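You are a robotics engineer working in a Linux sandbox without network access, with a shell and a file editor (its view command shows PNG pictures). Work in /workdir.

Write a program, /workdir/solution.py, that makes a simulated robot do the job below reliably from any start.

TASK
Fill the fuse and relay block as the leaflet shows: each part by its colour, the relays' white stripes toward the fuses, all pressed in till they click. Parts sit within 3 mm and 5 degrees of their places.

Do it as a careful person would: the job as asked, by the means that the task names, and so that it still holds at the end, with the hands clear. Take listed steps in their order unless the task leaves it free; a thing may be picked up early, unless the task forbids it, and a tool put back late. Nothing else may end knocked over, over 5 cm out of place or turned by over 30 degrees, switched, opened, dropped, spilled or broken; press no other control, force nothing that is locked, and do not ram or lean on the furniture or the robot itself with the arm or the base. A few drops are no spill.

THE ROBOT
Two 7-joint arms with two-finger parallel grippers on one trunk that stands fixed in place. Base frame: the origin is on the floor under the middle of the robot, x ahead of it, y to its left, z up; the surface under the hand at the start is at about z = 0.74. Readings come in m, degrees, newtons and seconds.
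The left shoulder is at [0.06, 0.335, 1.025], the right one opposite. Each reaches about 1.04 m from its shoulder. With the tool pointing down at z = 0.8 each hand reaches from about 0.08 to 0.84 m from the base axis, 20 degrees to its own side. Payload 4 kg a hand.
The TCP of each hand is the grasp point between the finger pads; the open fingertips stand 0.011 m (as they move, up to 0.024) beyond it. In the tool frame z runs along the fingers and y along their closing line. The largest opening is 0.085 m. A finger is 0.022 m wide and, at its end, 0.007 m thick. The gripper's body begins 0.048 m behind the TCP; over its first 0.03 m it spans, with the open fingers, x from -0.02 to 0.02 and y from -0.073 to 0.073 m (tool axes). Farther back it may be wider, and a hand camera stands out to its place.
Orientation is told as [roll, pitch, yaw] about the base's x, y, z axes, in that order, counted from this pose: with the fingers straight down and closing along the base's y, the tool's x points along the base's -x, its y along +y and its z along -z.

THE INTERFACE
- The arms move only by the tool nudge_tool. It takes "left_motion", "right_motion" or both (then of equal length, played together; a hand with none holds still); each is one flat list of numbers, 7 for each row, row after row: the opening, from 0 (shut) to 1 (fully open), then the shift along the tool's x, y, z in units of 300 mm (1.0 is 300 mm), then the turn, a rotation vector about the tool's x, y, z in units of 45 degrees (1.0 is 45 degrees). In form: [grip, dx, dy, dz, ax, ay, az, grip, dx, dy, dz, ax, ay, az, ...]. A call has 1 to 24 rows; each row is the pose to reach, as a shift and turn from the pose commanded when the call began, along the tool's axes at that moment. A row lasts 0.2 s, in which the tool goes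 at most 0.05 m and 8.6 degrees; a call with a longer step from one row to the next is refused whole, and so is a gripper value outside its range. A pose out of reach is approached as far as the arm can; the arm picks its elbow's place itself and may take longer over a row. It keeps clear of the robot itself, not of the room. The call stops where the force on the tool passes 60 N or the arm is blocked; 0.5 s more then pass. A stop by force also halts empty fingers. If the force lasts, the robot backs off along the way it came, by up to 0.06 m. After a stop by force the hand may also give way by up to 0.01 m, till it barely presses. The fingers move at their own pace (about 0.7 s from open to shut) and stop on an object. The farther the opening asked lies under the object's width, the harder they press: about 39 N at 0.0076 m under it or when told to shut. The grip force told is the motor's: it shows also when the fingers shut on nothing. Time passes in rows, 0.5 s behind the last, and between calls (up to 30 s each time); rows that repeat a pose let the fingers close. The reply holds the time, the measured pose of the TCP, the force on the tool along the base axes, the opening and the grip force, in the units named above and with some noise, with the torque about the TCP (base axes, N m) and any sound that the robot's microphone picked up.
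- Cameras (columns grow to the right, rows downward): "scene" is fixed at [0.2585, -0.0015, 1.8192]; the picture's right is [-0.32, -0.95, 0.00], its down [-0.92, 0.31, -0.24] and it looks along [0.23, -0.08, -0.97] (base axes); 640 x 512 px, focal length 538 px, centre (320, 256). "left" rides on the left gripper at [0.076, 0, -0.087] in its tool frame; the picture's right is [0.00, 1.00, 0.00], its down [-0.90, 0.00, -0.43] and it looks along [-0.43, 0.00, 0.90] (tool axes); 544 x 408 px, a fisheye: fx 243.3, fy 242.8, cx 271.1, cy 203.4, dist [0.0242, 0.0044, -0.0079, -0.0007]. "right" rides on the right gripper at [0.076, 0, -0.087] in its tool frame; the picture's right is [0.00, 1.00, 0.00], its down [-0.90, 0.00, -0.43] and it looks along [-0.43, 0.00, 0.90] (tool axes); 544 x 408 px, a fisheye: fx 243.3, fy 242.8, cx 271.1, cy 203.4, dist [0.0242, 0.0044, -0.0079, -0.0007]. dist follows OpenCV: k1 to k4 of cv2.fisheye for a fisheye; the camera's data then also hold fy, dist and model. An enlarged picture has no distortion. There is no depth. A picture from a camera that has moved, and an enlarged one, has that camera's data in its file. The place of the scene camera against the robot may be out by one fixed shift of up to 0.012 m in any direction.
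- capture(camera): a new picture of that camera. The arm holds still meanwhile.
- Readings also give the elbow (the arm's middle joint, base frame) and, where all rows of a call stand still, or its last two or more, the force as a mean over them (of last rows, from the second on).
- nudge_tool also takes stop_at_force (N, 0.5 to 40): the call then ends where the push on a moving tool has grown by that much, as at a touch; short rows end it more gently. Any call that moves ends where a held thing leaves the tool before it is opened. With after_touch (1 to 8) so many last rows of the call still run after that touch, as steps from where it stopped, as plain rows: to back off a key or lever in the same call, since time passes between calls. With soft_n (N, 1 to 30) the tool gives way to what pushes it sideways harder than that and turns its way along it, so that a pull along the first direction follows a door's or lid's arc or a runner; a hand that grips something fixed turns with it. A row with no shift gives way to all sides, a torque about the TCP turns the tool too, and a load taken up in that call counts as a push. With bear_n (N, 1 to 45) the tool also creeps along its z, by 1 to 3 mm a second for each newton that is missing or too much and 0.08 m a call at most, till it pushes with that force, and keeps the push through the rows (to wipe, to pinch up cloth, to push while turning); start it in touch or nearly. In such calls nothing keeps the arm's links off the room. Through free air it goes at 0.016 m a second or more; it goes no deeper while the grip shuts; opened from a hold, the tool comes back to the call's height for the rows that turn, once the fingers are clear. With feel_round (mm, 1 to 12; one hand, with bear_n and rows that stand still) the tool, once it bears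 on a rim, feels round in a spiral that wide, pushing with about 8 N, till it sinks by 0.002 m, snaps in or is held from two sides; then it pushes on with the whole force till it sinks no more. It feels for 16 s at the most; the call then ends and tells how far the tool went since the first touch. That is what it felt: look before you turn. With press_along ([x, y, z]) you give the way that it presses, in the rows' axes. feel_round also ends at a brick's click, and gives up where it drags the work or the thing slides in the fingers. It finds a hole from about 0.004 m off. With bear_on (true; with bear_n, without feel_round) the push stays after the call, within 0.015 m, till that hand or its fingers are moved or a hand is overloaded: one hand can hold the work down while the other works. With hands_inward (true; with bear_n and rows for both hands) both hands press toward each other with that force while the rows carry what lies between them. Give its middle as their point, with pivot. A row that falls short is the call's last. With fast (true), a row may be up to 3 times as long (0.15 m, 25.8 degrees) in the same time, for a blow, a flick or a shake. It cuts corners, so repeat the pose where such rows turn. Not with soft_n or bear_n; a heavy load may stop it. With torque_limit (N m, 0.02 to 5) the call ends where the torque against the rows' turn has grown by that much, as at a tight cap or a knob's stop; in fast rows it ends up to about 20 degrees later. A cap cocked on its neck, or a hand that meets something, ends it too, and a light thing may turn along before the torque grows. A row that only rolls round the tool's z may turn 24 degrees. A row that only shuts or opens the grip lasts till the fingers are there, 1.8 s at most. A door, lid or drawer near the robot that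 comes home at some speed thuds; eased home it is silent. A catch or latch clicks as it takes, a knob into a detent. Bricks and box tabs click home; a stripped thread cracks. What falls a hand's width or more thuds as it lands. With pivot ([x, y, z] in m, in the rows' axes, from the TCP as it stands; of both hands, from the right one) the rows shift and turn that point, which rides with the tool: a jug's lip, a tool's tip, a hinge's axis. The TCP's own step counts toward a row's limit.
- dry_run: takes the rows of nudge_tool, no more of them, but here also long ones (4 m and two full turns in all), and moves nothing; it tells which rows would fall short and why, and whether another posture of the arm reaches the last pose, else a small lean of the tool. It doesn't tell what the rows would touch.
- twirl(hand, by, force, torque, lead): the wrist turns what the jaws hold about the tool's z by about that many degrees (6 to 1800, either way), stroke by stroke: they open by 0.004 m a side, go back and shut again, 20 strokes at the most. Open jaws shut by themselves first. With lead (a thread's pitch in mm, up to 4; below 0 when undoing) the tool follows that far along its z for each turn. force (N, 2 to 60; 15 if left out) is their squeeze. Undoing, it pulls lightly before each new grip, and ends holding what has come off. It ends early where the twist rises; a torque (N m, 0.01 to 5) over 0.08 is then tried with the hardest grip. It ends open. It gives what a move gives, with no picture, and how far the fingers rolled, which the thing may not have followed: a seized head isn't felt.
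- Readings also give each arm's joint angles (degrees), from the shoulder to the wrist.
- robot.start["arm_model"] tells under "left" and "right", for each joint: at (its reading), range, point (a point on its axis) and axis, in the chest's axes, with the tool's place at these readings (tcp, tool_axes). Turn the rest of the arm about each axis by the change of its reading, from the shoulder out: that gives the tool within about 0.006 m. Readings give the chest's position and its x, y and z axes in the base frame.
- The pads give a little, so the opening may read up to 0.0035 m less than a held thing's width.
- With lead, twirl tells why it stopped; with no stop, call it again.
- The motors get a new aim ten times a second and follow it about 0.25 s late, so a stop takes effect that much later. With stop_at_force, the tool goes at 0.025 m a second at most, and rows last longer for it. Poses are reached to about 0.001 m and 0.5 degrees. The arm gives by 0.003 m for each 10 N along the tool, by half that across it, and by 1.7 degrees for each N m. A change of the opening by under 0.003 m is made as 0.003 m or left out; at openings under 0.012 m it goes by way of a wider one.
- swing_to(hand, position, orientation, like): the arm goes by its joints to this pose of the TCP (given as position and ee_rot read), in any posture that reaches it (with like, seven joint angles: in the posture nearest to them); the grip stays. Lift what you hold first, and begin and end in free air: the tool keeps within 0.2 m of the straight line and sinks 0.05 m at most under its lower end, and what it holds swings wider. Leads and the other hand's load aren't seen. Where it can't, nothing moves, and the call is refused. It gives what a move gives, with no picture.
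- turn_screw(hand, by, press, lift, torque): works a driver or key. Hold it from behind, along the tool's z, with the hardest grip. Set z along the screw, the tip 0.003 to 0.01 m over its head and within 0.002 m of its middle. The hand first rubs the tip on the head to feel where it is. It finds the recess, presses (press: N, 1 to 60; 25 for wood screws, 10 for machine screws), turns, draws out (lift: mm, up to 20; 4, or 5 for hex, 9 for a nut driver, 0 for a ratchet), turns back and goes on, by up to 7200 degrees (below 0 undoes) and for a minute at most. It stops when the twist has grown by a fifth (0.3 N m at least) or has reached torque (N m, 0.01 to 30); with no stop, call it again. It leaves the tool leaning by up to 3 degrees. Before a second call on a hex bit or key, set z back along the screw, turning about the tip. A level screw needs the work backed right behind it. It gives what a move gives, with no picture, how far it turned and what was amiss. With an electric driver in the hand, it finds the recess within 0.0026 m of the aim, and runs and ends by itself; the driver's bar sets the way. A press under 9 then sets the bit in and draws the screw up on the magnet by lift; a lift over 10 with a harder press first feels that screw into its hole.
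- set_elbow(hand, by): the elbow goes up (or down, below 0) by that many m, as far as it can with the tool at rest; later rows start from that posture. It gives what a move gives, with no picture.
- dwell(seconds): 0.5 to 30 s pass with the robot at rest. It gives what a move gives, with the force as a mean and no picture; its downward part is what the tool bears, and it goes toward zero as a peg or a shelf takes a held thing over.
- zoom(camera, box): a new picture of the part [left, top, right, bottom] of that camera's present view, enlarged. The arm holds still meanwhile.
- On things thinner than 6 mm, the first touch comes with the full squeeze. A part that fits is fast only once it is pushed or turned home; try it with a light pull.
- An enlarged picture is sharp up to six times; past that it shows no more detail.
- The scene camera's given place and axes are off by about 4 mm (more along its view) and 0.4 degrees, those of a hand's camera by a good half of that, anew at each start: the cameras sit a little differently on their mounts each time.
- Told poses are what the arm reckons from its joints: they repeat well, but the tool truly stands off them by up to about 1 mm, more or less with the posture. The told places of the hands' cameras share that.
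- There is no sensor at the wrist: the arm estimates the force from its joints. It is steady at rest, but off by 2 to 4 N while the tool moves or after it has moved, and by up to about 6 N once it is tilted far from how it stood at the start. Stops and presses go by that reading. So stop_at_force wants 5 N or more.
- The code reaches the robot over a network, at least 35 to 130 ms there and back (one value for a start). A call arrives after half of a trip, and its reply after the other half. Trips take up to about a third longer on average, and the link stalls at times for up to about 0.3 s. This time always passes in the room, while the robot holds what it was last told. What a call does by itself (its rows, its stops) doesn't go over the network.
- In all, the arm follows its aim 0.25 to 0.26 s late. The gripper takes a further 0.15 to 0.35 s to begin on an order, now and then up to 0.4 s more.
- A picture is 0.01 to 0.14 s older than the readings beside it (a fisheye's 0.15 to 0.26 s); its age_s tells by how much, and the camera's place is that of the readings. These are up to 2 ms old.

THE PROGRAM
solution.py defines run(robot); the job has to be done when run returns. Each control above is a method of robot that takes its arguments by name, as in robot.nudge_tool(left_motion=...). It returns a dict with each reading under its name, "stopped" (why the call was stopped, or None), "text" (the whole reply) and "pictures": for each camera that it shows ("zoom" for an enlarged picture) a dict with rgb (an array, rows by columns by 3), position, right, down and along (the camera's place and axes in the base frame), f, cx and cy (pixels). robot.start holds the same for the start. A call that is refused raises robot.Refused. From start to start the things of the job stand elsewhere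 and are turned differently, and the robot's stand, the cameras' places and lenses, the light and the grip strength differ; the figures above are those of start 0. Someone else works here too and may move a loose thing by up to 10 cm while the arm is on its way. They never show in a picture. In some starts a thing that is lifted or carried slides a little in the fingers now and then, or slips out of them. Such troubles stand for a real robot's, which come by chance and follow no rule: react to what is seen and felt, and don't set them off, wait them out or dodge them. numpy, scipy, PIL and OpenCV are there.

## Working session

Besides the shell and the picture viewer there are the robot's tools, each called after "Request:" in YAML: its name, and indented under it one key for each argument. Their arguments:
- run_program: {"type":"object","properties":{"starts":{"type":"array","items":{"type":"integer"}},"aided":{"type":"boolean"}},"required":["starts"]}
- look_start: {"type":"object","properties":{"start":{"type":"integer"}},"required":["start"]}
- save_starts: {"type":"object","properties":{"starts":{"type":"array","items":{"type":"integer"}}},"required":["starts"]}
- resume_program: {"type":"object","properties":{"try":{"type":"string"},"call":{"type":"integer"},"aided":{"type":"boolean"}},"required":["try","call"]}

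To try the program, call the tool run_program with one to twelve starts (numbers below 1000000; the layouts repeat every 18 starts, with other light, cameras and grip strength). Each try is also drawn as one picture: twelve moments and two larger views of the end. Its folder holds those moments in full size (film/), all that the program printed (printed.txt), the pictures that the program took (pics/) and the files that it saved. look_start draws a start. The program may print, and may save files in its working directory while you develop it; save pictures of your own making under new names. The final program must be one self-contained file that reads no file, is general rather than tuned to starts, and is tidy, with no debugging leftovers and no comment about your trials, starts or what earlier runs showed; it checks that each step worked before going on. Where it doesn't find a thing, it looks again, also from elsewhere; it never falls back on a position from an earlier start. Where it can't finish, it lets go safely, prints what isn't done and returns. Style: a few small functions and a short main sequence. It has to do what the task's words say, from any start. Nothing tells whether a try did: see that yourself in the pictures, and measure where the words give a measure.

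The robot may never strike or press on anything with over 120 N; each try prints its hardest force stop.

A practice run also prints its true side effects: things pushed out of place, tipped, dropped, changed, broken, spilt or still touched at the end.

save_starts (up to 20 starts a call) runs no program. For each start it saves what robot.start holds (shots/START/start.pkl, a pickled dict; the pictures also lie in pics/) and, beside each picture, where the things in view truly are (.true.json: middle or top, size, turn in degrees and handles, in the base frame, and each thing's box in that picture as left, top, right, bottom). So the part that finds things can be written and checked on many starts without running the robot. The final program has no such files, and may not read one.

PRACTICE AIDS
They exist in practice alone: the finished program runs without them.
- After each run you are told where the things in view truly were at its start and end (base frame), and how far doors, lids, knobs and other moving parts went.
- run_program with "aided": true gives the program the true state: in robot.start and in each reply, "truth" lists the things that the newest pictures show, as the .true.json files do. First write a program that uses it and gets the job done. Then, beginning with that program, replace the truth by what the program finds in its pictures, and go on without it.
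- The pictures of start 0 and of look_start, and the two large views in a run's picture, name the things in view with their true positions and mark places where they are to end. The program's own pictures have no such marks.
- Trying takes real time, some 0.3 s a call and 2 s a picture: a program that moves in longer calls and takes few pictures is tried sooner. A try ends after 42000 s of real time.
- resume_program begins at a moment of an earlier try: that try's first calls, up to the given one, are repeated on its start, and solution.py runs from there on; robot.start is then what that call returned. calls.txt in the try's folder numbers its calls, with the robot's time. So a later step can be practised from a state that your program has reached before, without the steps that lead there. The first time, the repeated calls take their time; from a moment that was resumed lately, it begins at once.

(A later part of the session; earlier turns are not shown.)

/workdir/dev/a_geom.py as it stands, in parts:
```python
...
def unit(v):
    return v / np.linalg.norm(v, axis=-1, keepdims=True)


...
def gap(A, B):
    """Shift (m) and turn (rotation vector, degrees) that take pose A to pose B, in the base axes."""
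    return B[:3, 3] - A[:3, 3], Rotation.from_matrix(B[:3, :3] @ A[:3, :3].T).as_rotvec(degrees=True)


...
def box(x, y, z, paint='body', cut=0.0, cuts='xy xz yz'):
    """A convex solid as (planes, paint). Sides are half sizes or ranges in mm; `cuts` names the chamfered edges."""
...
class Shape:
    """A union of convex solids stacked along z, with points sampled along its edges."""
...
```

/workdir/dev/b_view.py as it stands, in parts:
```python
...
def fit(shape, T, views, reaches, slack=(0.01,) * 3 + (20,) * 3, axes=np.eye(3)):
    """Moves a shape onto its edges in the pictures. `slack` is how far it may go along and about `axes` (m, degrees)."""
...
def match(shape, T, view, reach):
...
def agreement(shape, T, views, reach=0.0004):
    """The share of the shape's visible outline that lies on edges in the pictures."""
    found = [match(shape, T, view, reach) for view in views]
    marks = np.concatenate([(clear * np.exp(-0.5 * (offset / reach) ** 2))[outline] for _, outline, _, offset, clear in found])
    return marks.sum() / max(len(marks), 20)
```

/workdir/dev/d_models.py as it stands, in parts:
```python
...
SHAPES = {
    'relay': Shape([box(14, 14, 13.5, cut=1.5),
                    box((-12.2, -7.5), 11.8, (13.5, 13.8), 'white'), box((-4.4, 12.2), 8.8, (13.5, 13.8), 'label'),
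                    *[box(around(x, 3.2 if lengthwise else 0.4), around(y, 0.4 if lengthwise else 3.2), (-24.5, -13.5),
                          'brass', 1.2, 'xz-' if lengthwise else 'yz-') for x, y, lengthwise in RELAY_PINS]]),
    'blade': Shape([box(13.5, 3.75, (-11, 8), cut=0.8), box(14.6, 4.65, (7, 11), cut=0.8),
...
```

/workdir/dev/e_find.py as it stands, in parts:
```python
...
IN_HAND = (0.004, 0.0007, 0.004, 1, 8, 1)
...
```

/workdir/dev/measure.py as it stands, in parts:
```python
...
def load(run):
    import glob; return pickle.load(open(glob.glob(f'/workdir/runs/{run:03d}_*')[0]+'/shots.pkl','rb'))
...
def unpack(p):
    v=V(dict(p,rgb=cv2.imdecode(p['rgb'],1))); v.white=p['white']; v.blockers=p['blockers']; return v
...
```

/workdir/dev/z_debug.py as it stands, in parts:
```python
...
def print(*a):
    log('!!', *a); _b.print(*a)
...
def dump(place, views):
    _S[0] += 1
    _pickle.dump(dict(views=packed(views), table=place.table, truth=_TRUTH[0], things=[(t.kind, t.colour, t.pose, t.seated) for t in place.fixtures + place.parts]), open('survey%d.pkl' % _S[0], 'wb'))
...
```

```bash
cd /workdir/dev; cat g_work.py z_debug.py
```

```text
# ---------------------------------------------------------------- the workplace

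CRUISE = 0.9
HOVER = 0.045
ENTERED = 0.0083
DOUBT = 22
STATIONS = np.array([(0.48, 0.5), (0.68, 0.42), (0.52, 0.35), (0.68, 0.27), (0.45, 0.2), (0.65, 0.13), (0.5, 0.06), (0.6, -0.01)])


class Workplace:
    """The arms and all that is known of the things on the table."""

    def __init__(self, robot):
        self.arms = [Arm(robot, 'left'), Arm(robot, 'right')]
        self.block = Thing('block', 'black')
        self.fixtures = [self.block, Thing('tray', 'tan'), Thing('tray', 'tan'), Thing('leaflet', 'white')]
        self.parts = [Thing(kind, colour) for kind in PLAN for colour in PLAN[kind]]
        self.table, self.surveys, self.in_doubt, self.refused = None, 0, True, robot.Refused

    def empty(self, kind):
        """The numbers of a kind's sockets that are not yet filled."""
        filled = [part.socket for part in self.parts if part.seated and part.kind == kind]
        return [number for number in range(len(PLAN[kind])) if number not in filled]

    def loose(self):
        return [part for part in self.parts if not part.seated]

    def known(self, but=None):
        return [thing for thing in self.fixtures + self.parts if thing.pose is not None and thing is not but]

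    def planner(self, part, number):
        return Planner(part, seats_of(part.kind, number, self.block.pose), self.arms, self.known(part), self.table)


def safe_path(place, arm, goal, load):
    """A path that rises, crosses over everything and comes down on the goal."""
    obstacles, hand = solids_of(place.known())[1:], hand_solids(max(arm.width, arm.opening)) + list(load)
    found = []
    for height in (CRUISE, CRUISE + 0.07):
        ends = [shifted(T, max(0, height - T[2, 3]) * Z) for T in (arm.pose, goal)]
        inward = [np.minimum(T[:3, 3], [0.56, 1, 2]) for T in ends]
        for via in ([], inward, None, [(0.48, 0.2 * arm.side, height + 0.03)]):
            across = arm.route(*ends, via)
            probes = across[::27]
            room = clearance(hand, probes, obstacles, 0.02) if obstacles else np.ones(1)
            strained = (np.isinf(arm.chain.postures(probes, PLANNED)[1].min(1)) | (clearance(hand, probes, [TRUNK]) < 0))[2:].mean()
            path = np.concatenate([line(arm.pose, ends[0]), across, line(ends[1], goal)])
            if room.min() > 0.015 and not strained:
                return path
            found.append((room.min() < min(0.005, room[0], room[-1]) - 0.001, strained, -room.min(), path))
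    tight, _, _, path = min(found, key=lambda way: way[:3])
    log('route', np.array([(w[1], -w[2]) for w in found]).ravel().round(3))
    if tight:
        raise Trouble('no free way')
    return path


def travel(place, arm, goal, load=()):
    """Takes a hand through free air to a pose, with the other hand out of the way."""
    for other in place.arms:
        if other is not arm and not other.at(other.home, 0.05, 180) and goal is not arm.home:
            travel(place, other, other.home)
    if not arm.chain.reaches(goal):
        raise Trouble('out of reach')
    for attempt in range(4):
        if arm.at(goal) or load and not arm.holds():
            return
        if arm.contorted():
            log('contorted', arm.angles)
            arm.follow(safe_path(place, arm, arm.home, load))
            arm.swing(arm.home)
        elif attempt == 2 and arm.pose[2, 3] > CRUISE - 0.01:
            arm.swing(shifted(goal, max(0, CRUISE + 0.06 - goal[2, 3]) * Z))
        stopped = arm.move(goal, pace=0.02) if arm.at(goal, 0.03, 12) else arm.follow(safe_path(place, arm, goal, load))
        if stopped or not arm.at(goal):
            log('travel', str(stopped)[:70], arm.pose[:3, 3], *shown(gap(arm.pose, goal)), arm.angles, arm.chain.posture(goal).round())
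    if not arm.at(goal):
        raise Trouble('the arm does not get there')


def tour(place, arm):
    """Pictures of the table from stations on an arm's side, which lie a little elsewhere each time."""
    views = []
    arm.grip(WIDEST)
    for x, y in STATIONS + np.array([(0, 0), (-0.04, 0.03), (-0.02, -0.04)][place.surveys % 3]):
        station = upright(-90 * arm.side, (x, y * arm.side, 1.0))
        if np.isfinite(arm.chain.strain(station[None], 0)[0]):
            travel(place, arm, station)
            views += [arm.look(np.array([ahead, (y + 0.05) * arm.side, TABLE]), 0.13) for ahead in (0.4, 0.6, 0.8)]
    return views


def circle_block(place, arm):
    """Pictures of the block with the hand turned well to either side."""
    views, middle = [], apply(place.block.pose, np.array([0, -0.024, 0]))
    for yaw, back, aside in ((-170, 0.03, 0.08), (-20, 0.1, 0.02)):
        wanted = upright(yaw * arm.side, middle + [-back, aside * arm.side, 0.16])
        nearer = line(wanted, upright(yaw * arm.side, (0.45, 0.25 * arm.side, wanted[2, 3])), 20)
        travel(place, arm, nearer[(arm.chain.strain(nearer, 0) + np.linspace(0, 4, 20)).argmin()])
        views += [arm.look(middle + y * Y, 0.11) for y in (-0.07, 0.07)]
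    return views


def find_block(place, seen):
    """Finds the table and the block in each arm's views, and sets both cameras right by the block."""
    block = Thing('block', 'black')
    place.table = find_table(seen[0] + seen[1])
    if not find_fixture(block, seen[0] + seen[1], place.table, []):
        raise Trouble('the block is not found')
    place.block.pose = block.pose
    find_fixture(place.fixtures[-1], seen[0] + seen[1], place.table, [block])
    poses = []
    for arm, own in zip(place.arms[::-1], seen[::-1]):
        own += circle_block(place, arm)
        poses.append(calibrate(arm, own, block))
    place.block.pose = line(*poses, 3)[1]


def survey(place):
    """Looks the whole table over and finds all that is not yet in its seat."""
    seen = [tour(place, arm) for arm in place.arms]
    place.surveys += 1
    if not any(part.seated for part in place.parts):
        find_block(place, seen)
    views, loose = seen[0] + seen[1], place.loose()
    for number, fixture in enumerate(place.fixtures[1:], 1):
        find_fixture(fixture, views, place.table, [thing for thing in place.fixtures[:number] if thing.pose is not None])
    for part in loose:
        part.pose = None
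    find_parts(loose, views, place.table, place.known())
    place.in_doubt = False
    log('survey', 'missing', [str(t) for t in place.fixtures + place.parts if t.pose is None], usage(), place.block.pose[:3, 3] * 1000, np.degrees(place.block.pose[1, 0]).round(2))
    dump(place, views)


def confirm(place, part, views):
    """Sets a loose part's pose right from close pictures; tells whether it is still about there."""
    known, seed = place.known(part), part.pose[:3, 3]
    level = np.abs(part.pose[2, :3]).max() > np.cos(np.radians(3)) and seed[2] < BLOCK_TOP
    guess = sharpen(part, [part.pose], views, known, LYING if level else LEANING, doubt=DOUBT)
    if (guess[1] < 0.75 or not merit(guess)) and part.tries < 5:
        others = {sort: locate(Thing(*sort), views, seed, known) for sort in rivals(part)}
        sort = max(others, key=lambda sort: merit(others[sort]))
        if merit(others[sort]) > 1.1 * merit(guess):
            guess = others[sort] if sort == (part.kind, part.colour) else (0, 0, None)
    log(' seen', part, round(guess[0]), round(guess[1], 2), *(() if guess[2] is None else shown(gap(part.pose, guess[2]))))
    keep('seen', part, views, guess[2], part.pose, known=[(t.kind, t.colour, t.pose) for t in known])
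    if merit(guess) or guess[0] > 50 and guess[1] > 0.65:
        part.pose = guess[2]
    return part.pose is guess[2]


# ---------------------------------------------------------------- handling a part

def inspect(place, arm, part, tool):
    """Brings the hand over a part and checks on the way down where it truly is."""
    views, part.tries = [], part.tries + 1
    part.misses.append(tool[:3, :3])
    for height in (HOVER + 0.05, HOVER):
        travel(place, arm, shifted(tool, height * Z))
        views.append(arm.look(part.pose[:3, 3], 0.038))
    part.misses.pop()
    if not confirm(place, part, views):
        raise Trouble(f'the {part} is gone')


def take(place, arm, part, grasp, width):
    """Picks a part up; tells whether it did, or whether the part lay otherwise than planned."""
    before, obstacles = part.pose, solids_of(place.known(part))
    room = clearance(hand_solids(width, SPREAD + 0.003), (before @ grasp)[None], obstacles)[0]
    arm.grip(width + 2 * SPREAD + np.clip(0.004 + 2 * room, 0.0005, 0.006))
    inspect(place, arm, part, before @ grasp)
    tool, (shift, twist) = part.pose @ grasp, gap(before, part.pose)
    if np.linalg.norm(shift) > 0.008 or np.linalg.norm(twist) > 10:
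        return False
    if not suits(arm, grasp, width, shifted(part.pose, 0.0007 * Z), obstacles):
        part.misses.append(tool[:3, :3])
        return False
    arm.move(shifted(tool, 0.03 * Z), pace=0.015)
    arm.settle(shifted(tool, 0.03 * Z))
    stopped = arm.move(tool, pace=0.005, stop_at_force=10)
    log(' down', bool(stopped), *shown(gap(tool, arm.pose)), arm.force, arm.width)
    if arm.pose[2, 3] < tool[2, 3] + 0.0025:
        arm.grip(0)
    pins = PIN_GRIPS.get(part.kind, 0) * abs(grasp[2, 1])
    if not -0.005 - pins < arm.width - width < 0.003 or arm.opening:
        log(' width', arm.width, width)
        part.misses.append(tool[:3, :3])
        let_go(arm, max(width, arm.width))
        raise Trouble(f'no hold on the {part}')
    part.held, part.pose = inverse(arm.pose) @ part.pose @ pose(place=np.clip(arm.width - width, -pins, 0) / 2 * Z), None
    arm.rise(HOVER, pace=0.01)
    return True


def let_go(arm, width):
    arm.grip(width + 2 * SPREAD + 0.001)
    arm.rise(HOVER, pace=0.01)


def check_hold(place, arm, part):
    """Finds how a part now sits between the fingers, where it may have slid or turned."""
    if not arm.holds():
        raise Trouble(f'the {part} slipped out')
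    T, axes = arm.pose @ part.held, arm.pose[:3, :3]
    views = [arm.look(T[:3, 3], 0.036).past([block_mask(place)])]
    guess = sharpen(part, [T], views, (), IN_HAND, axes, doubt=DOUBT)
    if guess[1] < 0.75:
        steps = np.arange(-0.012, 0.0121, 0.002)
        poses = np.array([pose(turn(axes[:, 1], angle) @ T[:3, :3], T[:3, 3] + axes @ [x, 0, z])
                          for angle in range(-30, 31, 10) for x in steps for z in steps])
        scores = votes(part, poses, views, T[:3, 3], 0.001)[:, 0]
        other = sharpen(part, poses[np.argsort(-scores)[:12]], views, (), IN_HAND, axes, doubt=DOUBT)
        guess = other if merit(other) > 1.05 * merit(guess) else guess
    log(' held', round(guess[0]), round(guess[1], 2), *shown([v @ axes for v in gap(T, guess[2])]), arm.width)
    keep('held', part, views, guess[2], T, tool=arm.pose)
    if guess[1] < 0.45:
        raise Trouble(f'the {part} does not show in the fingers')
    part.held = inverse(arm.pose) @ guess[2]


def carry(place, arm, part, number, target):
    """Carries a held part to just over a place that suits the way it is held; gives that place."""
    for checks in range(5):
        grasp, width = inverse(part.held), arm.width + 0.001
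        if not suits(arm, grasp, width, shifted(target, LEEWAY * Z), solids_of(place.known())):
            target = place.planner(part, number).place_for(arm, grasp, width)
            log(' new target', None if target is None else target[:3, 3])
        if target is None:
            break
        if checks and arm.at(target @ grasp, 0.055, 22):
            return target
        travel(place, arm, shifted(target @ grasp, (HOVER - 0.01) * Z), part.load())
        check_hold(place, arm, part)
    raise Trouble(f'the {part} sits badly in the fingers')


def set_down(arm, part, target):
    tool = target @ inverse(part.held)
    arm.settle(shifted(tool, 0.012 * Z))
    stopped = arm.move(shifted(tool, -0.0005 * Z), pace=0.003, stop_at_force=7)
    log(' set', bool(stopped), *shown(gap(tool, arm.pose)), arm.force)
    part.left_at(target)
    let_go(arm, arm.width + 0.003)


def block_mask(place):
    return placed(box(85, (-169, 121), (-45, -0.5)), place.block.pose)


def refined_seat(place, arm, part, seat):
    """The seat as the camera sees it from where the hand is now."""
    view = arm.look(seat[:3, 3], 0.07).past([placed(solid, arm.pose) for solid in part.load()]
                                            + [solid for other in place.parts if other.seated for solid in other.solids(0.001)])
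    fits = []
    for shift in sorted(level_grid(np.zeros(3), 3, 0.0018).reshape(-1, 3), key=np.linalg.norm):
        T = fit(SHAPES['block'], shifted(place.block.pose, shift), [view], [0.001, 0.001, 0.0005, 0.0003], SLIGHT)
        fits.append((agreement(SHAPES['block'], T, [view]), T))
        if fits[-1][0] > 0.75:
            break
    edges, T = max(fits, key=lambda found: found[0])
    log(' block', round(edges, 2), *shown(gap(seat, T @ inverse(place.block.pose) @ seat)), len(fits))
    if edges < 0.75: keep('block', place.block, [view], T, place.block.pose)
    return T @ inverse(place.block.pose) @ seat if edges > 0.4 else seat


def insert(place, arm, part, seat):
    """Leads a held part into its socket, pushes it in as far as the fingers can and lets go."""
    aim, clicks = refined_seat(place, arm, part, seat), arm.clicks

    def above(height):
        return shifted(aim @ inverse(part.held), height * Z)

    def entered():
        return arm.clicks > clicks or arm.pose[2, 3] < above(ENTERED)[2, 3]

    def state():
        return *shown(gap(aim, arm.pose @ part.held)), (arm.force - calm).round(), arm.clicks - clicks  # DEBUG
    for attempt in range(3):
        arm.settle(above(0.016))
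        check_hold(place, arm, part)
        arm.settle(above(0.015))
        calm = arm.force
        arm.move(above(0.007), pace=0.003)
        log(' in', *state())
        if attempt and not entered():
            arm.bear(12, np.zeros((3, 3)), feel_round=3)
            log(' feel', *state())
        for force in (8, 15, 22, 30):
            if arm.clicks == clicks and arm.holds() and (force < 20 or entered()):
                arm.push(force, calm)
                log(' bear', force, *state())
        arm.ease(calm)
        log(' eased', *state())
        if arm.clicks == clicks:
            check_hold(place, arm, part)
        if entered():
            part.left_at(seat)
            part.seated = arm.clicks > clicks
            return let_go(arm, arm.width + 0.001)
        arm.rise(0.008)
    raise Trouble(f'the {part} does not find its socket')


def stands_home(place, arm, part):
    """Whether a part shows upright in its seat."""
    others = [solid for other in place.parts if other.seated and other is not part for solid in other.solids()]
    views = [arm.look(part.pose[:3, 3], 0.036).past([block_mask(place), *others])]
    guess = sharpen(part, [part.pose], views, (), IN_SOCKET, doubt=DOUBT)
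    shift, twist = gap(part.pose, guess[2])
    log(' home', round(guess[0]), round(guess[1], 2), *shown((shift, twist)), truly(arm, part.pose))
    keep('home', part, views, guess[2], part.pose)
    return merit(guess) > 0 and np.linalg.norm(shift) < 0.003 and np.linalg.norm(twist) < 5


def press(place, arm, part):
    """Presses a part that stands in its socket home and square with the fingertips; a plug beside its wires."""
    width, step = (0.025, 180) if part.kind == 'plug' else (0, 45)
    top = BODIES[part.kind][0][0][5, 3] * Z
    tools = fingertips(top, range(90, 450, step), (0,) if part.seated else (0, 8, -8, 15, -15), width)
    touches, obstacles = Grasps(tools, [width] * len(tools), np.zeros(len(tools))), solids_of(place.known(part))
    costs = np.array([grasp_costs(touches, part.pose[None], each, obstacles)[0] + (each is not arm) for each in place.arms])
    costs += 30 * np.abs(tools[:, 2, 0]) + np.abs(tools[:, 0, 0] * tools[:, 1, 0])
    if np.isinf(costs.min()):
        log(' no press')
        return
    best, tool = np.unravel_index(costs.argmin(), costs.shape)
    arm, tool = place.arms[best], part.pose @ tools[tool]
    arm.grip(width)
    travel(place, arm, shifted(tool, HOVER * Z))
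    log(' before', stands_home(place, arm, part), part.seated)
    arm.settle(shifted(tool, 0.02 * Z))
    clicks, calm = arm.clicks, arm.force
    arm.move(shifted(tool, -0.003 * Z), pace=0.005, stop_at_force=8)
    log(' touch', *shown(gap(tool, arm.pose)), (arm.force - calm).round())
    for force in (10, 20, 32, 45):
        part.seated |= arm.clicks > clicks
        if np.linalg.norm(gap(tool, arm.pose)[0][:2]) < 0.004 and (force < 40 or not part.seated):
            stopped = arm.push(force, calm)
            log(' press', force, *shown(gap(tool, arm.pose)), (arm.force - calm).round(), str(stopped or '')[30:90], arm.clicks - clicks)
    if not part.seated and arm.clicks == clicks and arm.force[2] > 40:
        arm.play([(-0.001 * k * Z, np.zeros(3)) for k in (2, 4, 6, 6, 6)])
        log(' more', *shown(gap(tool, arm.pose)), arm.force, arm.clicks - clicks)
    arm.ease(calm)
    arm.rise(HOVER)
    part.seated |= arm.clicks > clicks
    stands_home(place, arm, part)


def advance(place, part, number, arm, grasp, width, target):
    """Takes a part one step on its way: to its seat, or to a spot where it can be taken better."""
    log(f"{max(a.reply['time'] for a in place.arms):.0f} {part} {number} {arm.name} {'xyz'[np.abs(grasp[:3, 1]).argmax()]}",
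        [round(np.degrees(np.arccos(-(T @ grasp)[2, 2]))) for T in (part.pose, target)], part.pose[:3, 3], target[:3, 3])
    if not take(place, arm, part, grasp, width):
        return
    target = carry(place, arm, part, number, target)
    if target[2, 3] < BLOCK_TOP:
        set_down(arm, part, target)
        return
    part.socket = number
    insert(place, arm, part, target)
    press(place, arm, part)
    if not part.seated:
        raise Trouble(f'the {part} is not home')


def drag(place, part, arm, tool, shift):
    """Draws a part that cannot be taken where it lies into the open, with the fingertips on its top."""
    before = part.pose
    log('drag', part, shift)
    arm.grip(0.05)
    inspect(place, arm, part, tool)
    if np.linalg.norm(gap(before, part.pose)[0]) < 0.005:
        tool = shifted(tool, gap(before, part.pose)[0])
        arm.grip(0)
        arm.settle(shifted(tool, 0.015 * Z))
        arm.move(shifted(tool, -0.004 * Z), pace=0.003, stop_at_force=5)
        arm.bear(6, np.linspace(0 * shift, shift, int(np.linalg.norm(shift) / 0.004) + 3))
        arm.rise(HOVER)
        part.pose = shifted(part.pose, shift)
        arm.grip(0.05)
        inspect(place, arm, part, shifted(tool, shift))


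def put_away(place, arm, part):
    """Sets a held part down gently on a free spot, however it sits in the fingers."""
    spots = staging_places(part.kind, place.known(), place.table)[:, :3, 3]
    tools = np.array([pose(turn(Z, yaw) @ arm.pose[:3, :3], spot + (HOVER + 0.03) * Z)
                      for spot in np.unique(spots * [1, 1, 0], axis=0) + TABLE * Z for yaw in range(0, 360, 20)])
    room = clearance(hand_solids(arm.width) + part.load(), pose(place=-HOVER * Z) @ tools, solids_of(place.known()))
    travel(place, arm, tools[(arm.chain.strain(tools, 0.1) - 1000 * room).argmin()], part.load())
    arm.move(shifted(arm.pose, -(HOVER + 0.02) * Z), pace=0.005, stop_at_force=7)
    part.held = None
    let_go(arm, arm.width + 0.006)


def work_on(place, kind):
    """Does the next possible step for the empty sockets of one kind, first with any part that lies on the block."""
    found, stuck = [part for part in place.loose() if part.pose is not None], []
    jobs = [(part, number) for number in place.empty(kind) for part in found if (part.kind, part.colour) == (kind, PLAN[kind][number])]
    for part, number in sorted(jobs, key=lambda job: (job[0].tries // 3, job[0].pose[2, 3] < BLOCK_TOP)):
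        planner = place.planner(part, number)
        if clearance(BODIES[kind], planner.seats, solids_of(other for other in found if other is not part)).min() > 0.002:
            stuck.append(planner)
            step = planner.first_step()
            if step:
                return advance(place, part, number, *step)
    for planner in stuck:
        way = planner.drag()
        if way:
            return drag(place, planner.part, *way)
    raise Trouble(f'no way to take a {kind}' if jobs else f'a {kind} is not found')


def empty_hands(place):
    for part in place.parts:
        for arm in place.arms:
            if part.held is not None and arm.holds():
                put_away(place, arm, part)
        part.held = None


def fill(place, kind):
    """Fills all sockets of one kind. Where a step goes wrong, the table is looked over anew."""
    troubles = 0
    for _ in range(6 * len(PLAN[kind]) + 10):
        if not place.empty(kind) or troubles > 9:
            return
        try:
            if place.in_doubt:
                empty_hands(place)
                survey(place)
            work_on(place, kind)
        except (Trouble, place.refused) as trouble:
            print(trouble)
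            place.in_doubt, troubles = True, troubles + 1


def run(robot):
    place = Workplace(robot)
    for kind in PLAN:
        fill(place, kind)
    try:
        empty_hands(place)
        for arm in place.arms:
            travel(place, arm, arm.home)
    except (Trouble, robot.Refused) as trouble:
        print(trouble)
    for kind in PLAN:
        for number in place.empty(kind):
            print(f'Not done: the {PLAN[kind][number]} {kind} in socket {number + 1} of its row.')
    log('END', 18 - len(place.loose()), max(a.reply['time'] for a in place.arms), usage(), 'elbows', *[a.lowest for a in place.arms])


import pickle as _pickle, builtins as _b, time as _time
np.set_printoptions(precision=3, suppress=True, linewidth=250)
_N = [0]
def log(*a):
    with open('log.txt', 'a') as f: _b.print(*a, file=f)
def print(*a):
    log('!!', *a); _b.print(*a)
def shown(g): return (np.asarray(g[0]) * 1e3).round(1), np.asarray(g[1]).round(1)
def keep(tag, part, views, T, T0, **more):
    _N[0] += 1; log('   #%d' % _N[0])
    with open('shots.pkl', 'ab') as f:
        _pickle.dump(dict(n=_N[0], tag=tag, kind=part.kind, colour=part.colour, T=T, T0=T0, views=[dict(
            rgb=cv2.imencode('.jpg', np.clip(np.exp(v.image * 1e-4) - 24.5, 0, 255).astype('uint8'), [1, 97])[1], pose=v.pose, f=v.f, centre=v.centre, white=v.white, blockers=v.blockers) for v in views], **more), f)
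def packed(views): return [dict(rgb=cv2.imencode('.jpg', np.clip(np.exp(v.image * 1e-4) - 24.5, 0, 255).astype('uint8'), [1, 97])[1], pose=v.pose, f=v.f, centre=v.centre, white=v.white, blockers=v.blockers) for v in views]
_S = [0]; _TRUTH = [None]
def dump(place, views):
    _S[0] += 1
    _pickle.dump(dict(views=packed(views), table=place.table, truth=_TRUTH[0], things=[(t.kind, t.colour, t.pose, t.seated) for t in place.fixtures + place.parts]), open('survey%d.pkl' % _S[0], 'wb'))
def heard(arm, reply):
    if reply.get('truth'): _TRUTH[0] = reply['truth']
    if 'zoom' in reply.get('pictures', {}) and not hasattr(arm, 'told'): arm.told = log('zoomkeys', list(reply))
    if reply.get('heard') and reply['heard'] != 'snap': log('HEARD', reply['heard'])
    elif reply.get('heard') and 'zoom' in reply.get('pictures', {}): log('HEARD in zoom', reply['heard'])
def truly(arm, T):
    t = _TRUTH[0] or []
    t = t['things'] if isinstance(t, dict) else t
    t = [x for x in t if np.linalg.norm(np.array(x.get('centre', [0, 0, 0]))[:2] - T[:2, 3]) < 0.015]
    return 'true %s %s %s' % (((t[0]['centre'] - T[:3, 3]) * 1e3).round(1), t[0]['yaw'], t[0].get('tilt')) if t else ''
def usage():
    import resource; r = resource.getrusage(0); return '%dMB %ds' % (r.ru_maxrss // 1000, r.ru_utime + r.ru_stime)
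```

```bash
cd /workdir/dev; cat hb.py hc.py hd.py sh2.py att.py ed.py L.sh stats.py; sed -n 1,80p measure.py; ls ../runs | tail -40
```

```text
from measure import *
import sys,glob,collections
rows=[]
for run in (19,20,23):
  for dd in sorted(glob.glob(f'/workdir/runs/{run:03d}_*')):
    st=int(dd.split('start')[1])
    if (run,st) in ((23,217),(20,102)): continue
    try: S=shots(run,st)
    except FileNotFoundError: continue
    for n,d in S.items():
        if d['tag']=='held' and n>1 and S[n-1]['tag']=='seen':
            eye=d['views'][0]['pose'][:3,3]; T,T0,G=d['T'],d['T0'],d['tool']; ray=unit(T0[:3,3]-eye); s,t=gap(T0,T)
            if np.linalg.norm(t)>40: continue
            ax='xyz'[np.abs(T0[:3,:3].T@G[:3,1]).argmax()]
            rows.append(dict(run=run,st=st,n=n,kind=d['kind'],col=d['colour'],ax=ax,end=np.degrees(np.arccos(abs(ray@T0[:3,2]))),dep=1e3*s@ray,lat=1e3*s@np.cross(G[:3,1],ray),rot=t@G[:3,1],cam=tuple(np.round((inverse(G)@d['views'][0]['pose'])[:3,3],3)),f=d['views'][0]['white'][0]-d['views'][0]['white'][2]))
pickle.dump(rows,open('hb.pkl','wb'))
g=collections.defaultdict(list)
for r in rows: g[r['kind'],r['ax'],'end-on' if r['end']<18 else 'mid' if r['end']<55 else 'side'].append((r['dep'],r['lat'],r['rot']))
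for k,v in sorted(g.items()):
    v=np.array(v); print(*k,len(v),'depth',np.percentile(v[:,0],[5,25,50,75,95]).round(1),'lat',np.percentile(v[:,1],[10,50,90]).round(1),'rot',np.percentile(v[:,2],[10,25,50,75,90]).round(1))
for col in ('yellow','red','green','orange','blue'): print(col,sorted(round(float(r['dep']),1) for r in rows if (r['kind'],r['ax'],r['col'])==('blade','y',col)))
from measure import *
import re,glob
rows=pickle.load(open('hb.pkl','rb'))
def nums(s): return [float(x) for x in re.findall(r'-?\d+\.?\d*',s)]
out=[]
for r in rows:
    if r['kind']!='cartridge': continue
    L=open(rundir(r['run'],r['st'])+'/log.txt').read().split('\n'); i=L.index(f"   #{r['n']}")
    nxt=[l for l in L[i:i+12] if l.startswith((' in ',' set',' bear 15','!!',' held'))]
    if len(nxt)>1 and nxt[0].startswith(' held') and nxt[1].startswith(' in'):
        n=nums(nxt[1]); h=nums(nxt[0]); b=nums(nxt[2])[1:] if nxt[2:] and nxt[2].startswith(' bear') else n
        out.append((r['ax'],round(r['end']),round(r['rot']+h[6],1),round(r['dep'],1),n[2],b[0],b[1],b[2],f"{r['run']}:{r['st']}:{r['n']}"))
print('ax end rot dep inz bx by bz')
for o in sorted(out,key=lambda o:(o[0],o[1]>30,o[2])):
    if o[0]=='y': print(*o,end=' | ')
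from measure import *
import functools
rows=pickle.load(open('hb.pkl','rb')); sh=SHAPES['cartridge']; body=Shape(sh.solids[:1]); get=functools.cache(shots)
sel=sorted([r for r in rows if r['kind']=='cartridge' and r['ax']=='y' and r['end']<72 and abs(r['lat'])<1],key=lambda r:r['end'])
ims=[];labs=[]
for r in sel[::max(1,len(sel)//22)]:
    d=get(r['run'],r['st'])[r['n']]; v=unpack(d['views'][0]); T=d['T0']; ray=unit(T[:3,3]-v.eye)
    if ray@T[:3,2]>0: continue
    y=d['tool'][:3,1]; A=np.column_stack([unit(np.cross(y,ray)),y,ray])
    T=fit(body,T,[v],[0.001,0.0006,0.0004,0.0003],(0.002,0.002,1e-5,0.01,0.01,0.5),Rotation.from_matrix(A).as_matrix())
    if ray@T[:3,0]<0: T=T@pose(turn(Z,180))
    g=level_grid(0.01455*Z,220,0.0001)
    ims.append(np.clip((np.exp(v.tones(apply(T,g))+v.white)-25)*1.3,0,255).astype('uint8').transpose(1,0,2)[:,:130].copy()); labs.append(round(r['end']))
    for x in (-7.55,-4,4,7.55): ims[-1][int(110+10*x),100:]=(0,255,255)
mont(ims,cols=9,labels=labs)
# python sh2.py run:start:n ... : tight crops; yellow/cyan = fit, magenta = prior
from measure import *
import sys
ims=[];labs=[]
for a in sys.argv[1:]:
    r,s,n=map(int,a.split(':')); d=shots(r,s)[n]; v=unpack(d['views'][-1]); sh=SHAPES[d['kind']]
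    c=v.project(d['T'][:3,3]); R=int(0.9*sh.radius*v.scale(d['T'][:3,3]))+8; k=400/(2*R)
    im=cv2.warpAffine(np.clip(rgb_of(v)*1.4,0,255).astype('uint8'),np.array([[k,0,200-k*c[0]],[0,k,200-k*c[1]]]),(400,400),flags=cv2.INTER_CUBIC)
    for T,col in ((d['T0'],(255,0,255)),(d['T'],(0,255,255))):
        i,o=sh.seen_from(apply(inverse(T),v.eye)); P=apply(T,sh.points[i])
        for p in (v.project(P)[v.shows(P)]-c)*k+200: cv2.circle(im,tuple(int(round(q*8)) for q in p),10,col,-1,cv2.LINE_AA,3)
    ims.append(im); labs.append(a)
mont(ims,cols=3,labels=labs)
# every insertion attempt that did not click in the fingers
import sys,glob,re,numpy as np,collections
def nums(s): return [float(x) for x in re.findall(r'-?\d+\.?\d*',s)]
tot=collections.Counter(); good=collections.defaultdict(list)
for run in map(int,sys.argv[1:]):
  for d in sorted(glob.glob(f'/workdir/runs/{run:03d}_*')):
    if (run,d.split('start')[1]) in ((23,'217'),(20,'102')): continue
    for l in open(d+'/log.txt'):
        m=re.match(r'\d+ (\w+) (\w+) \d (\w+) (\w) \[(\d+), (\d+)\]',l)
        if m: job=m.groups()
        if l.startswith(' in '): seq=[('in',nums(l))]
        elif l.startswith(' feel'): seq.append(('f',nums(l)))
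        elif l.startswith(' bear'): n=nums(l); seq.append((int(n[0]),n[1:]))
        elif l.startswith(' eased'):
            n=nums(l); tot[job[1]]+=1
            if n[-1]==0 or seq[1:] and seq[1][0]=='f':
                print(run,d.split('start')[1],job[1][:4],job[2][0],job[3],job[5],'xy',seq[0][1][:2],' '.join(f'{k}:{v[2]}' for k,v in seq),'e',n[2],'rot',n[3:5],'CLICK' if n[-1] else '')
            else: good[job[1]].append([min(v[2] for k,v in seq if k in ('in',8)),min(v[2] for k,v in seq if k in ('in',8,15))])
print(tot)
for k,g in good.items(): print(k,np.percentile(g,[0,10,50,90,97,100],axis=0).T.round(1).tolist())
def sub(f,a,b):
    s=open(f).read(); assert s.count(a)==1,(f,a,s.count(a)); open(f,'w').write(s.replace(a,b))
def between(f,a,b,new):
    s=open(f).read(); i=s.index(a); j=s.index(b,i) if b else len(s); open(f,'w').write(s[:i]+new+s[j:])
# L.sh run start pattern before after
f=$(ls -d /workdir/runs/$(printf %03d $1)_start$2)/log.txt
awk '/^   #/{printf "%s", $1; next} {printf "\n%s", $0}' $f | sed 's/  */ /g; s/\[ /[/g; s/ \]/]/g; s/-0\. /0 /g; s/-0\.\]/0]/g; s/\. / /g; s/\.\]/]/g; s/\([ []-\?\)0\./\1./g; s/stopped in row \([0-9]*\) ([a-z]* hand): /S\1 /' | grep -m${6:-100} -B${4:-0} -A${5:-0} -E "$3" | cut -c1-${W:-170}
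import sys,glob,re,numpy as np,collections
run=int(sys.argv[1])
for d in sorted(glob.glob(f'/workdir/runs/{run:03d}_*')):
    L=open(d+'/log.txt').read().split('\n'); c=collections.Counter(l.split()[0] for l in L if l.strip())
    tilt=[int(l.split()[-1]) for l in L if l.startswith(' home') and 'true' in l]
    print(d.split('start')[1],*(f'{k}:{c[k]}' for k in ('survey','drag','down','in','feel','press','travel','route','!!')),'tilts',sorted(tilt)[-4:],[l for l in L if l.startswith('END')])
"""dev: bundle fit of dims / poses / camera mount"""
import pickle
exec(open('/workdir/dev/a_geom.py').read()); exec(open('/workdir/dev/b_view.py').read())
from mont import mont
def T6(v): return pose(Rotation.from_rotvec(v[3:]).as_matrix(), v[:3])
def rgb_of(v): return np.clip(np.exp(v.image*1e-4)-25,0,255).astype('uint8')
def draw(view, shape, T, col=(255,255,0), im=None, gain=1.3):
    im=np.clip(rgb_of(view)*float(gain),0,255).astype('uint8') if im is None else im
    i,o=shape.seen_from(apply(inverse(T),view.eye))
    P=apply(T,shape.points[i]); ok=view.shows(P)
    for (u,v),s in zip(view.project(P)[ok],o[ok]): cv2.circle(im,(int(round(u*8)),int(round(v*8))),8,col if s else (0,255,255),-1,cv2.LINE_AA,3)
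    return im
def bundle2(x, x0, sig, build, obs, reaches, verbose=True):
    """x0: dict name->value, sig: prior sigma; obs: list of (picture, shapekey, fn(x)->(mount, T)); build(key,x)->solids"""
    names=list(x0); x=dict(x)
    for reach in reaches:
        keys={o[1] for o in obs}
        shapes={k:Shape(build(k,x)) for k in keys}
        alt={}
        for n in names:
            for k in keys:
                if n.startswith(k+'.') and sig[n]>2e-3:
                    alt[n,k]=Shape(build(k,{**x,n:x[n]+1e-3*sig[n]}),counts=shapes[k].counts)
        H=np.diag([1/sig[n]**2 for n in names]); g=np.array([(x0[n]-x[n])/sig[n]**2 for n in names]); res=[]
        for pic,k,fn in obs:
            M,T=fn(x); v=View(pic,M); sh=shapes[k]
            i,o=sh.seen_from(apply(inverse(T),v.eye)); P=apply(T,sh.points[i]); ok=v.shows(P); i,o,P=i[ok],o[ok],P[ok]
            if len(i)<5: continue
            ways,off,cl=find_edges(v,P,sh.tangents[i]@T[:3,:3].T,reach)
            w=cl*np.where(o,1,.6)/(1+(off/(0.6*reach))**2)/(0.0002)**2
            J=np.zeros((len(i),len(names))); told=v.pose@inverse(M)
            for c,n in enumerate(names):
                M2,T2=fn({**x,n:x[n]+1e-3*sig[n]})
                if (n,k) not in alt and (M2==M).all() and (T2==T).all(): continue
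                P2=apply(v.pose@inverse(told@M2)@T2,alt.get((n,k),sh).points[i])
                J[:,c]=((P2-P)*ways).sum(1)/(1e-3*sig[n])
            H+=J.T@(J*w[:,None]); g+=J.T@(w*off); res.append(np.median(np.abs(off[cl>.3]))*1e3)
        d=np.linalg.solve(H,g)
        for n,e in zip(names,d): x[n]+=e
    if verbose: print(np.round(res,2))
    return x, dict(zip(names,np.sqrt(np.diag(np.linalg.inv(H)))))
exec(open('/workdir/dev/c_arm.py').read()); exec(open('/workdir/dev/d_models.py').read()); exec(open('/workdir/dev/e_find.py').read()); exec(open('/workdir/dev/f_plan.py').read()); exec(open('/workdir/dev/g_work.py').read())
def V(p,gains=1):
    P=p['pose']; return View(dict(rgb=p['rgb'],right=P[:3,0],down=P[:3,1],along=P[:3,2],position=P[:3,3],f=p['f'],cx=p['centre'][0]+.5,cy=p['centre'][1]+.5),gains)
def load(run):
    import glob; return pickle.load(open(glob.glob(f'/workdir/runs/{run:03d}_*')[0]+'/shots.pkl','rb'))
def survey_of(k):
    import glob
    d=pickle.load(open(glob.glob(f'/workdir/runs/01[34]_start{18+k}/survey.pkl')[0],'rb'))
    G=[balance(np.concatenate([p['rgb'][:200,:200] for p in d['views'][i:i+12]])) for i in (0,12)]
    vs=[V(p,G[i//12]) for i,p in enumerate(d['views'])]
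    for v,p in zip(vs,d['views']): v.blockers=[placed(s,p['tool']) for s in hand_solids(WIDEST)[:7]]
    return vs,d['start']
def truth_of(k):
    import re
    out=[];on=False
    for l in open('/workdir/truth.txt'):
        if l.startswith('---'): on=int(l.split()[1])==k; continue
        if on:
            m=re.match(r'\s*(\w+) (\w+) (\w+)\s+(\[.*?\]) (\S+) (\S+) (\[.*?\])',l)
            out.append(dict(colour=m[1],kind='relay' if m[3]=='relay' else m[2],centre=np.array(eval(m[4])),yaw=float(m[5]),tilt=float(m[6]),z=eval(m[7])))
    return out
def survey(k):
    vs,st=survey_of(k); M=pickle.load(open('/workdir/dev/mounts.pkl','rb'))
    for i,v in enumerate(vs): v.adjust(M[k,i//12],np.median([w.white for w in vs[i//12*12:][:12]],0))
    return vs,st
def log(*a): pass
def keep(*a,**k): pass
def heard(*a): pass
def shown(g): return (np.asarray(g[0]) * 1e3).round(1), np.asarray(g[1]).round(1)
np.set_printoptions(precision=3, suppress=True, linewidth=250)
def unpack(p):
    v=V(dict(p,rgb=cv2.imdecode(p['rgb'],1))); v.white=p['white']; v.blockers=p['blockers']; return v
def rundir(run,start):
    return f'/workdir/runs/{run:03d}_start{start}'
def shots(run,start):
    f=open(rundir(run,start)+'/shots.pkl','rb'); out={}
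    while True:
        try: d=pickle.load(f); out[d['n']]=d
        except Exception: return out
015_start43
015_start44
016_start54
016_start62
017_start73
017_start74
017_start75
017_start76
017_start77
017_start78
017_start79
017_start80
017_start81
018_start73
019_start82
019_start83
019_start84
019_start85
019_start86
019_start87
019_start88
019_start89
020_start102
020_start104
020_start90
020_start91
020_start92
020_start93
020_start97
020_start98
023_start102
023_start14
023_start15
023_start217
023_start220
023_start221
023_start225
023_start226
023_start233
023_start237
```

```bash
cd /workdir/dev; mkdir -p old4; cp [a-g]_*.py z_debug.py old4/; cat > he.py <<'EOF'
# refit held shots with variants
from measure import *
import functools,sys,collections
rows=pickle.load(open('hb.pkl','rb')); get=functools.lru_cache(1)(shots)
new=Shape([box(7.55, 9.05, 14.55, cut=1.3, cuts='xz- yz-'), box(3.4, 6, (14.55, 15.3), 'label')])
def allagree(shape,T,view,reach=0.0003):
    _,outline,_,offset,clear=match(shape,T,view,reach)
    m=clear*np.exp(-0.5*(offset/reach)**2); w=np.where(outline,1,0.5)
    return (m*w).sum()/max(w.sum(),20)
out=[]
for r in rows:
    d=get(r['run'],r['st'])[r['n']]; v=unpack(d['views'][0]); T0=d['T0']; G=d['tool']; axes=G[:3,:3]
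    sh=new if r['kind']=='cartridge' else SHAPES[r['kind']]
    ray=unit(T0[:3,3]-v.eye); y=G[:3,1]; A=Rotation.from_matrix(np.column_stack([unit(np.cross(y,ray)),y,ray])).as_matrix()
    free=fit(sh,fit(sh,T0,[v],[0.002,0.0012,0.0008],IN_HAND,axes),[v],[0.0008,0.0005,0.0004,0.0003],IN_HAND,axes)
    tight=fit(sh,T0,[v],[0.001,0.0006,0.0004,0.0003],(0.001,0.0007,0.00002,0.3,0.05,0.3),A)
    mid=fit(sh,tight,[v],[0.0004,0.0003,0.0003],IN_HAND,axes)
    e=dict(r)
    for k,T in (('free',free),('tight',tight),('mid',mid),('old',d['T'])):
        s,t=gap(T0,T); e[k]=(*(1e3*s@A),*(t@A),allagree(sh,T,v),agreement(sh,T,[v],0.0003))
    out.append(e)
pickle.dump(out,open('he.pkl','wb'))
EOF
time python he.py; cat > hf.py <<'EOF'
import pickle,collections,numpy as np
np.set_printoptions(precision=2,suppress=True,linewidth=250)
rows=pickle.load(open('he.pkl','rb')); g=collections.defaultdict(list)
for r in rows: g[r['kind'],r['ax'],'end-on' if r['end']<18 else 'mid' if r['end']<55 else 'side'].append(r)
for k,v in sorted(g.items()):
    print(*k,len(v))
    if len(v)<6: continue
    for name in ('old','free','mid','tight'):
        a=np.array([r[name] for r in v]); print('   ',name,'dep',np.percentile(a[:,2],[5,25,50,75,95]).round(1),'rot',np.percentile(a[:,4],[5,25,50,75,95]).round(1),'agree',np.percentile(a[:,6],[10,50,90]))
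EOF
python hf.py
```

```text
blade x end-on 1
blade x mid 24
    old dep [-0.4 -0.1  0.1  0.5  1.3] rot [-0.2  0.2  0.5  1.   2.6] agree [0.76 0.86 0.89]
    free dep [-0.3 -0.1  0.2  0.5  1.3] rot [-0.1  0.2  0.4  0.7  2.3] agree [0.75 0.85 0.89]
    mid dep [-0.4 -0.   0.3  0.5  1.4] rot [-0.5  0.1  0.3  0.6  1.3] agree [0.62 0.85 0.89]
    tight dep [-0.  0.  0.  0.  0.] rot [-0.  0.  0.  0.  0.] agree [0.57 0.82 0.86]
blade x side 115
    old dep [-0.5  0.1  0.4  0.7  1.7] rot [-1.6 -0.7 -0.1  0.7  3.2] agree [0.75 0.82 0.89]
    free dep [-0.7  0.1  0.4  0.7  1.5] rot [-2.1 -0.8 -0.2  0.7  3.9] agree [0.73 0.81 0.89]
    mid dep [-0.4  0.1  0.3  0.7  1.4] rot [-1.5 -0.7 -0.4  0.2  1.6] agree [0.7  0.82 0.89]
    tight dep [-0.  0.  0.  0.  0.] rot [-0. -0. -0.  0.  0.] agree [0.61 0.79 0.86]
blade y end-on 1
blade y mid 50
    old dep [-2.9 -0.9 -0.7 -0.3  0.1] rot [-0.4 -0.3 -0.2  0.1  3.9] agree [0.63 0.73 0.77]
    free dep [-2.5 -0.9 -0.6 -0.2  0.2] rot [-0.4 -0.4 -0.1  0.2  4.4] agree [0.63 0.73 0.77]
    mid dep [-1.4 -0.8 -0.5 -0.2  0.1] rot [-0.5 -0.4 -0.1  0.1  0.6] agree [0.6  0.73 0.77]
    tight dep [-0. -0. -0. -0.  0.] rot [-0. -0. -0. -0.  0.] agree [0.58 0.72 0.76]
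blade y side 2
blade z side 12
    old dep [-0.7  0.1  0.8  1.7  6.5] rot [-19.3  -3.1  -0.6  -0.2   0.7] agree [0.45 0.71 0.79]
    free dep [-1.6  0.1  0.6  1.3  2.6] rot [-7.6 -1.2 -0.5  0.1  0.8] agree [0.4  0.71 0.79]
    mid dep [-0.7  0.1  0.4  1.1  1.3] rot [-2.  -0.5 -0.1  0.3  1.3] agree [0.42 0.63 0.77]
    tight dep [-0.  0.  0.  0.  0.] rot [-0.  0.  0.  0.  0.] agree [0.29 0.61 0.76]
cartridge x end-on 3
cartridge x mid 23
    old dep [-1.9  0.1  0.4  0.8  1.3] rot [-0.3  0.1  0.3  0.6  1. ] agree [0.65 0.77 0.81]
    free dep [-1.3  0.4  1.   1.4  2.3] rot [-0.3  0.4  0.6  0.9  1.8] agree [0.68 0.77 0.83]
    mid dep [-0.2  0.4  0.9  1.   1.6] rot [-0.3  0.1  0.3  0.5  0.9] agree [0.65 0.78 0.83]
    tight dep [-0.  0.  0.  0.  0.] rot [-0. -0.  0.  0.  0.] agree [0.6  0.73 0.8 ]
cartridge x side 31
    old dep [-1.4  0.1  0.6  1.2  3.9] rot [-2.3 -0.4  0.1  0.9  4.5] agree [0.69 0.77 0.8 ]
    free dep [-2.4  0.1  0.4  1.2  1.9] rot [-3.9 -0.9 -0.3  0.6  2.7] agree [0.67 0.77 0.81]
    mid dep [-0.6  0.   0.5  0.9  1.5] rot [-1.4 -0.3  0.1  0.4  0.8] agree [0.62 0.76 0.81]
    tight dep [-0.  0.  0.  0.  0.] rot [-0. -0. -0.  0.  0.] agree [0.59 0.71 0.79]
cartridge y end-on 9
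    old dep [-4.7  0.9  1.6  2.5  3.9] rot [-1.4 -1.1 -1.   3.9 13. ] agree [0.72 0.81 0.84]
    free dep [-6.9 -0.7  0.6  0.9  1.8] rot [-0.1  0.4  1.4  5.5 12.4] agree [0.69 0.83 0.88]
    mid dep [-0.4  0.2  0.5  1.1  1.5] rot [-3.2 -0.   0.6  2.8  3.7] agree [0.67 0.81 0.88]
    tight dep [-0.  0.  0.  0.  0.] rot [-0. -0.  0.  0.  0.] agree [0.45 0.79 0.87]
cartridge y mid 21
    old dep [-0.5  0.5  1.4  3.3  4.8] rot [-1.5 -0.3 -0.1  0.4  2.7] agree [0.68 0.73 0.84]
    free dep [-0.5  0.3  0.8  2.4  3. ] rot [-0.4  0.1  0.3  0.9  2. ] agree [0.68 0.76 0.86]
    mid dep [-0.6 -0.2  0.7  1.1  2.4] rot [-0.1  0.2  0.4  0.9  1.7] agree [0.64 0.75 0.84]
    tight dep [-0. -0.  0.  0.  0.] rot [-0. -0.  0.  0.  0.] agree [0.53 0.68 0.79]
cartridge y side 72
    old dep [-1.3 -0.5 -0.1  0.4  2.3] rot [-2.7 -0.4  0.   2.6  5.3] agree [0.71 0.79 0.83]
    free dep [-1.4 -0.4  0.1  0.8  2.1] rot [-1.7 -0.5  1.3  3.1  5.6] agree [0.73 0.8  0.84]
    mid dep [-1.  -0.3  0.   0.5  1.4] rot [-1.5 -0.7 -0.4  0.9  2.8] agree [0.7  0.78 0.83]
    tight dep [-0. -0.  0.  0.  0.] rot [-0. -0. -0.  0.  0.] agree [0.6  0.73 0.81]
cartridge z side 25
    old dep [-0.4  0.3  0.9  1.4  1.6] rot [-0.2 -0.   0.2  0.3  0.8] agree [0.7  0.82 0.88]
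    free dep [-0.3  0.3  1.2  1.5  1.8] rot [-0.2 -0.   0.2  0.4  0.7] agree [0.69 0.81 0.89]
    mid dep [-0.3  0.3  0.7  1.   1.6] rot [-0.2  0.   0.2  0.3  0.7] agree [0.68 0.8  0.89]
    tight dep [-0.  0.  0.  0.  0.] rot [-0. -0.  0.  0.  0.] agree [0.66 0.75 0.86]
plug x end-on 5
plug x mid 22
    old dep [-1.4 -0.2  0.2  0.4  1.1] rot [-0.3 -0.2 -0.   0.2  1. ] agree [0.64 0.73 0.82]
    free dep [-1.5 -0.2  0.2  0.4  0.8] rot [-0.3 -0.2 -0.   0.1  0.6] agree [0.64 0.73 0.82]
    mid dep [-0.3 -0.   0.2  0.4  0.5] rot [-0.3 -0.2 -0.1  0.   0.4] agree [0.65 0.73 0.82]
    tight dep [-0. -0.  0.  0.  0.] rot [-0. -0.  0.  0.  0.] agree [0.63 0.7  0.82]
plug x side 32
    old dep [-0.6  0.1  0.3  0.6  1.2] rot [-0.9 -0.2  0.   0.3  3. ] agree [0.6  0.73 0.8 ]
    free dep [-0.5  0.   0.3  0.6  1.2] rot [-0.9 -0.3  0.   0.2  3. ] agree [0.59 0.73 0.8 ]
    mid dep [-0.4 -0.   0.1  0.3  0.8] rot [-0.5 -0.1 -0.   0.1  0.6] agree [0.57 0.69 0.81]
    tight dep [-0. -0.  0.  0.  0.] rot [-0. -0. -0.  0.  0.] agree [0.49 0.66 0.79]
plug y mid 2
relay x end-on 9
    old dep [-0.9 -0.4  0.1  0.4  0.5] rot [-1.4 -0.4  0.1  0.2  2.7] agree [0.69 0.78 0.84]
    free dep [-0.8 -0.3  0.1  0.5  0.5] rot [-1.3 -0.4  0.1  0.2  2.8] agree [0.69 0.78 0.84]
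    mid dep [-0.4 -0.2  0.   0.4  0.5] rot [-1.2 -0.4  0.1  0.2  0.2] agree [0.72 0.78 0.84]
    tight dep [-0. -0.  0.  0.  0.] rot [-0. -0. -0.  0.  0.] agree [0.7  0.77 0.81]
relay x mid 95
    old dep [-0.9 -0.5 -0.2  0.1  2.2] rot [-0.5 -0.2 -0.1  0.   0.2] agree [0.74 0.81 0.84]
    free dep [-0.9 -0.5 -0.2  0.1  0.8] rot [-0.5 -0.2 -0.1  0.   0.5] agree [0.72 0.8  0.84]
    mid dep [-0.9 -0.4 -0.2  0.   0.6] rot [-0.4 -0.2 -0.1  0.   0.5] agree [0.59 0.8  0.84]
    tight dep [-0. -0. -0.  0.  0.] rot [-0. -0. -0.  0.  0.] agree [0.54 0.77 0.83]
relay x side 45
    old dep [-1.2 -0.5 -0.2  0.   0.6] rot [-1.7 -0.3 -0.1  0.1  1.5] agree [0.71 0.77 0.81]
    free dep [-1.3 -0.5 -0.3 -0.1  0.5] rot [-1.7 -0.3 -0.1  0.1  1.6] agree [0.7  0.77 0.81]
    mid dep [-0.9 -0.4 -0.2 -0.   0.4] rot [-0.6 -0.3 -0.1  0.1  0.8] agree [0.68 0.77 0.81]
    tight dep [-0. -0. -0.  0.  0.] rot [-0. -0. -0.  0.  0.] agree [0.62 0.75 0.8 ]
relay y end-on 2
relay y mid 18
    old dep [-1.2 -0.4  0.   1.2  2.3] rot [-0.5 -0.3 -0.1  0.8  5.4] agree [0.63 0.7  0.78]
    free dep [-1.1 -0.4  0.   1.4  2.3] rot [-0.5 -0.3 -0.2  0.8  5.4] agree [0.6  0.69 0.78]
    mid dep [-0.7 -0.2 -0.   0.3  1.4] rot [-0.4 -0.3 -0.1 -0.   1.2] agree [0.62 0.69 0.77]
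    tight dep [-0. -0.  0.  0.  0.] rot [-0. -0. -0.  0.  0.] agree [0.56 0.67 0.73]
relay y side 4
relay z side 4
real	0m40.294s
user	0m40.096s
sys	0m0.466s
```

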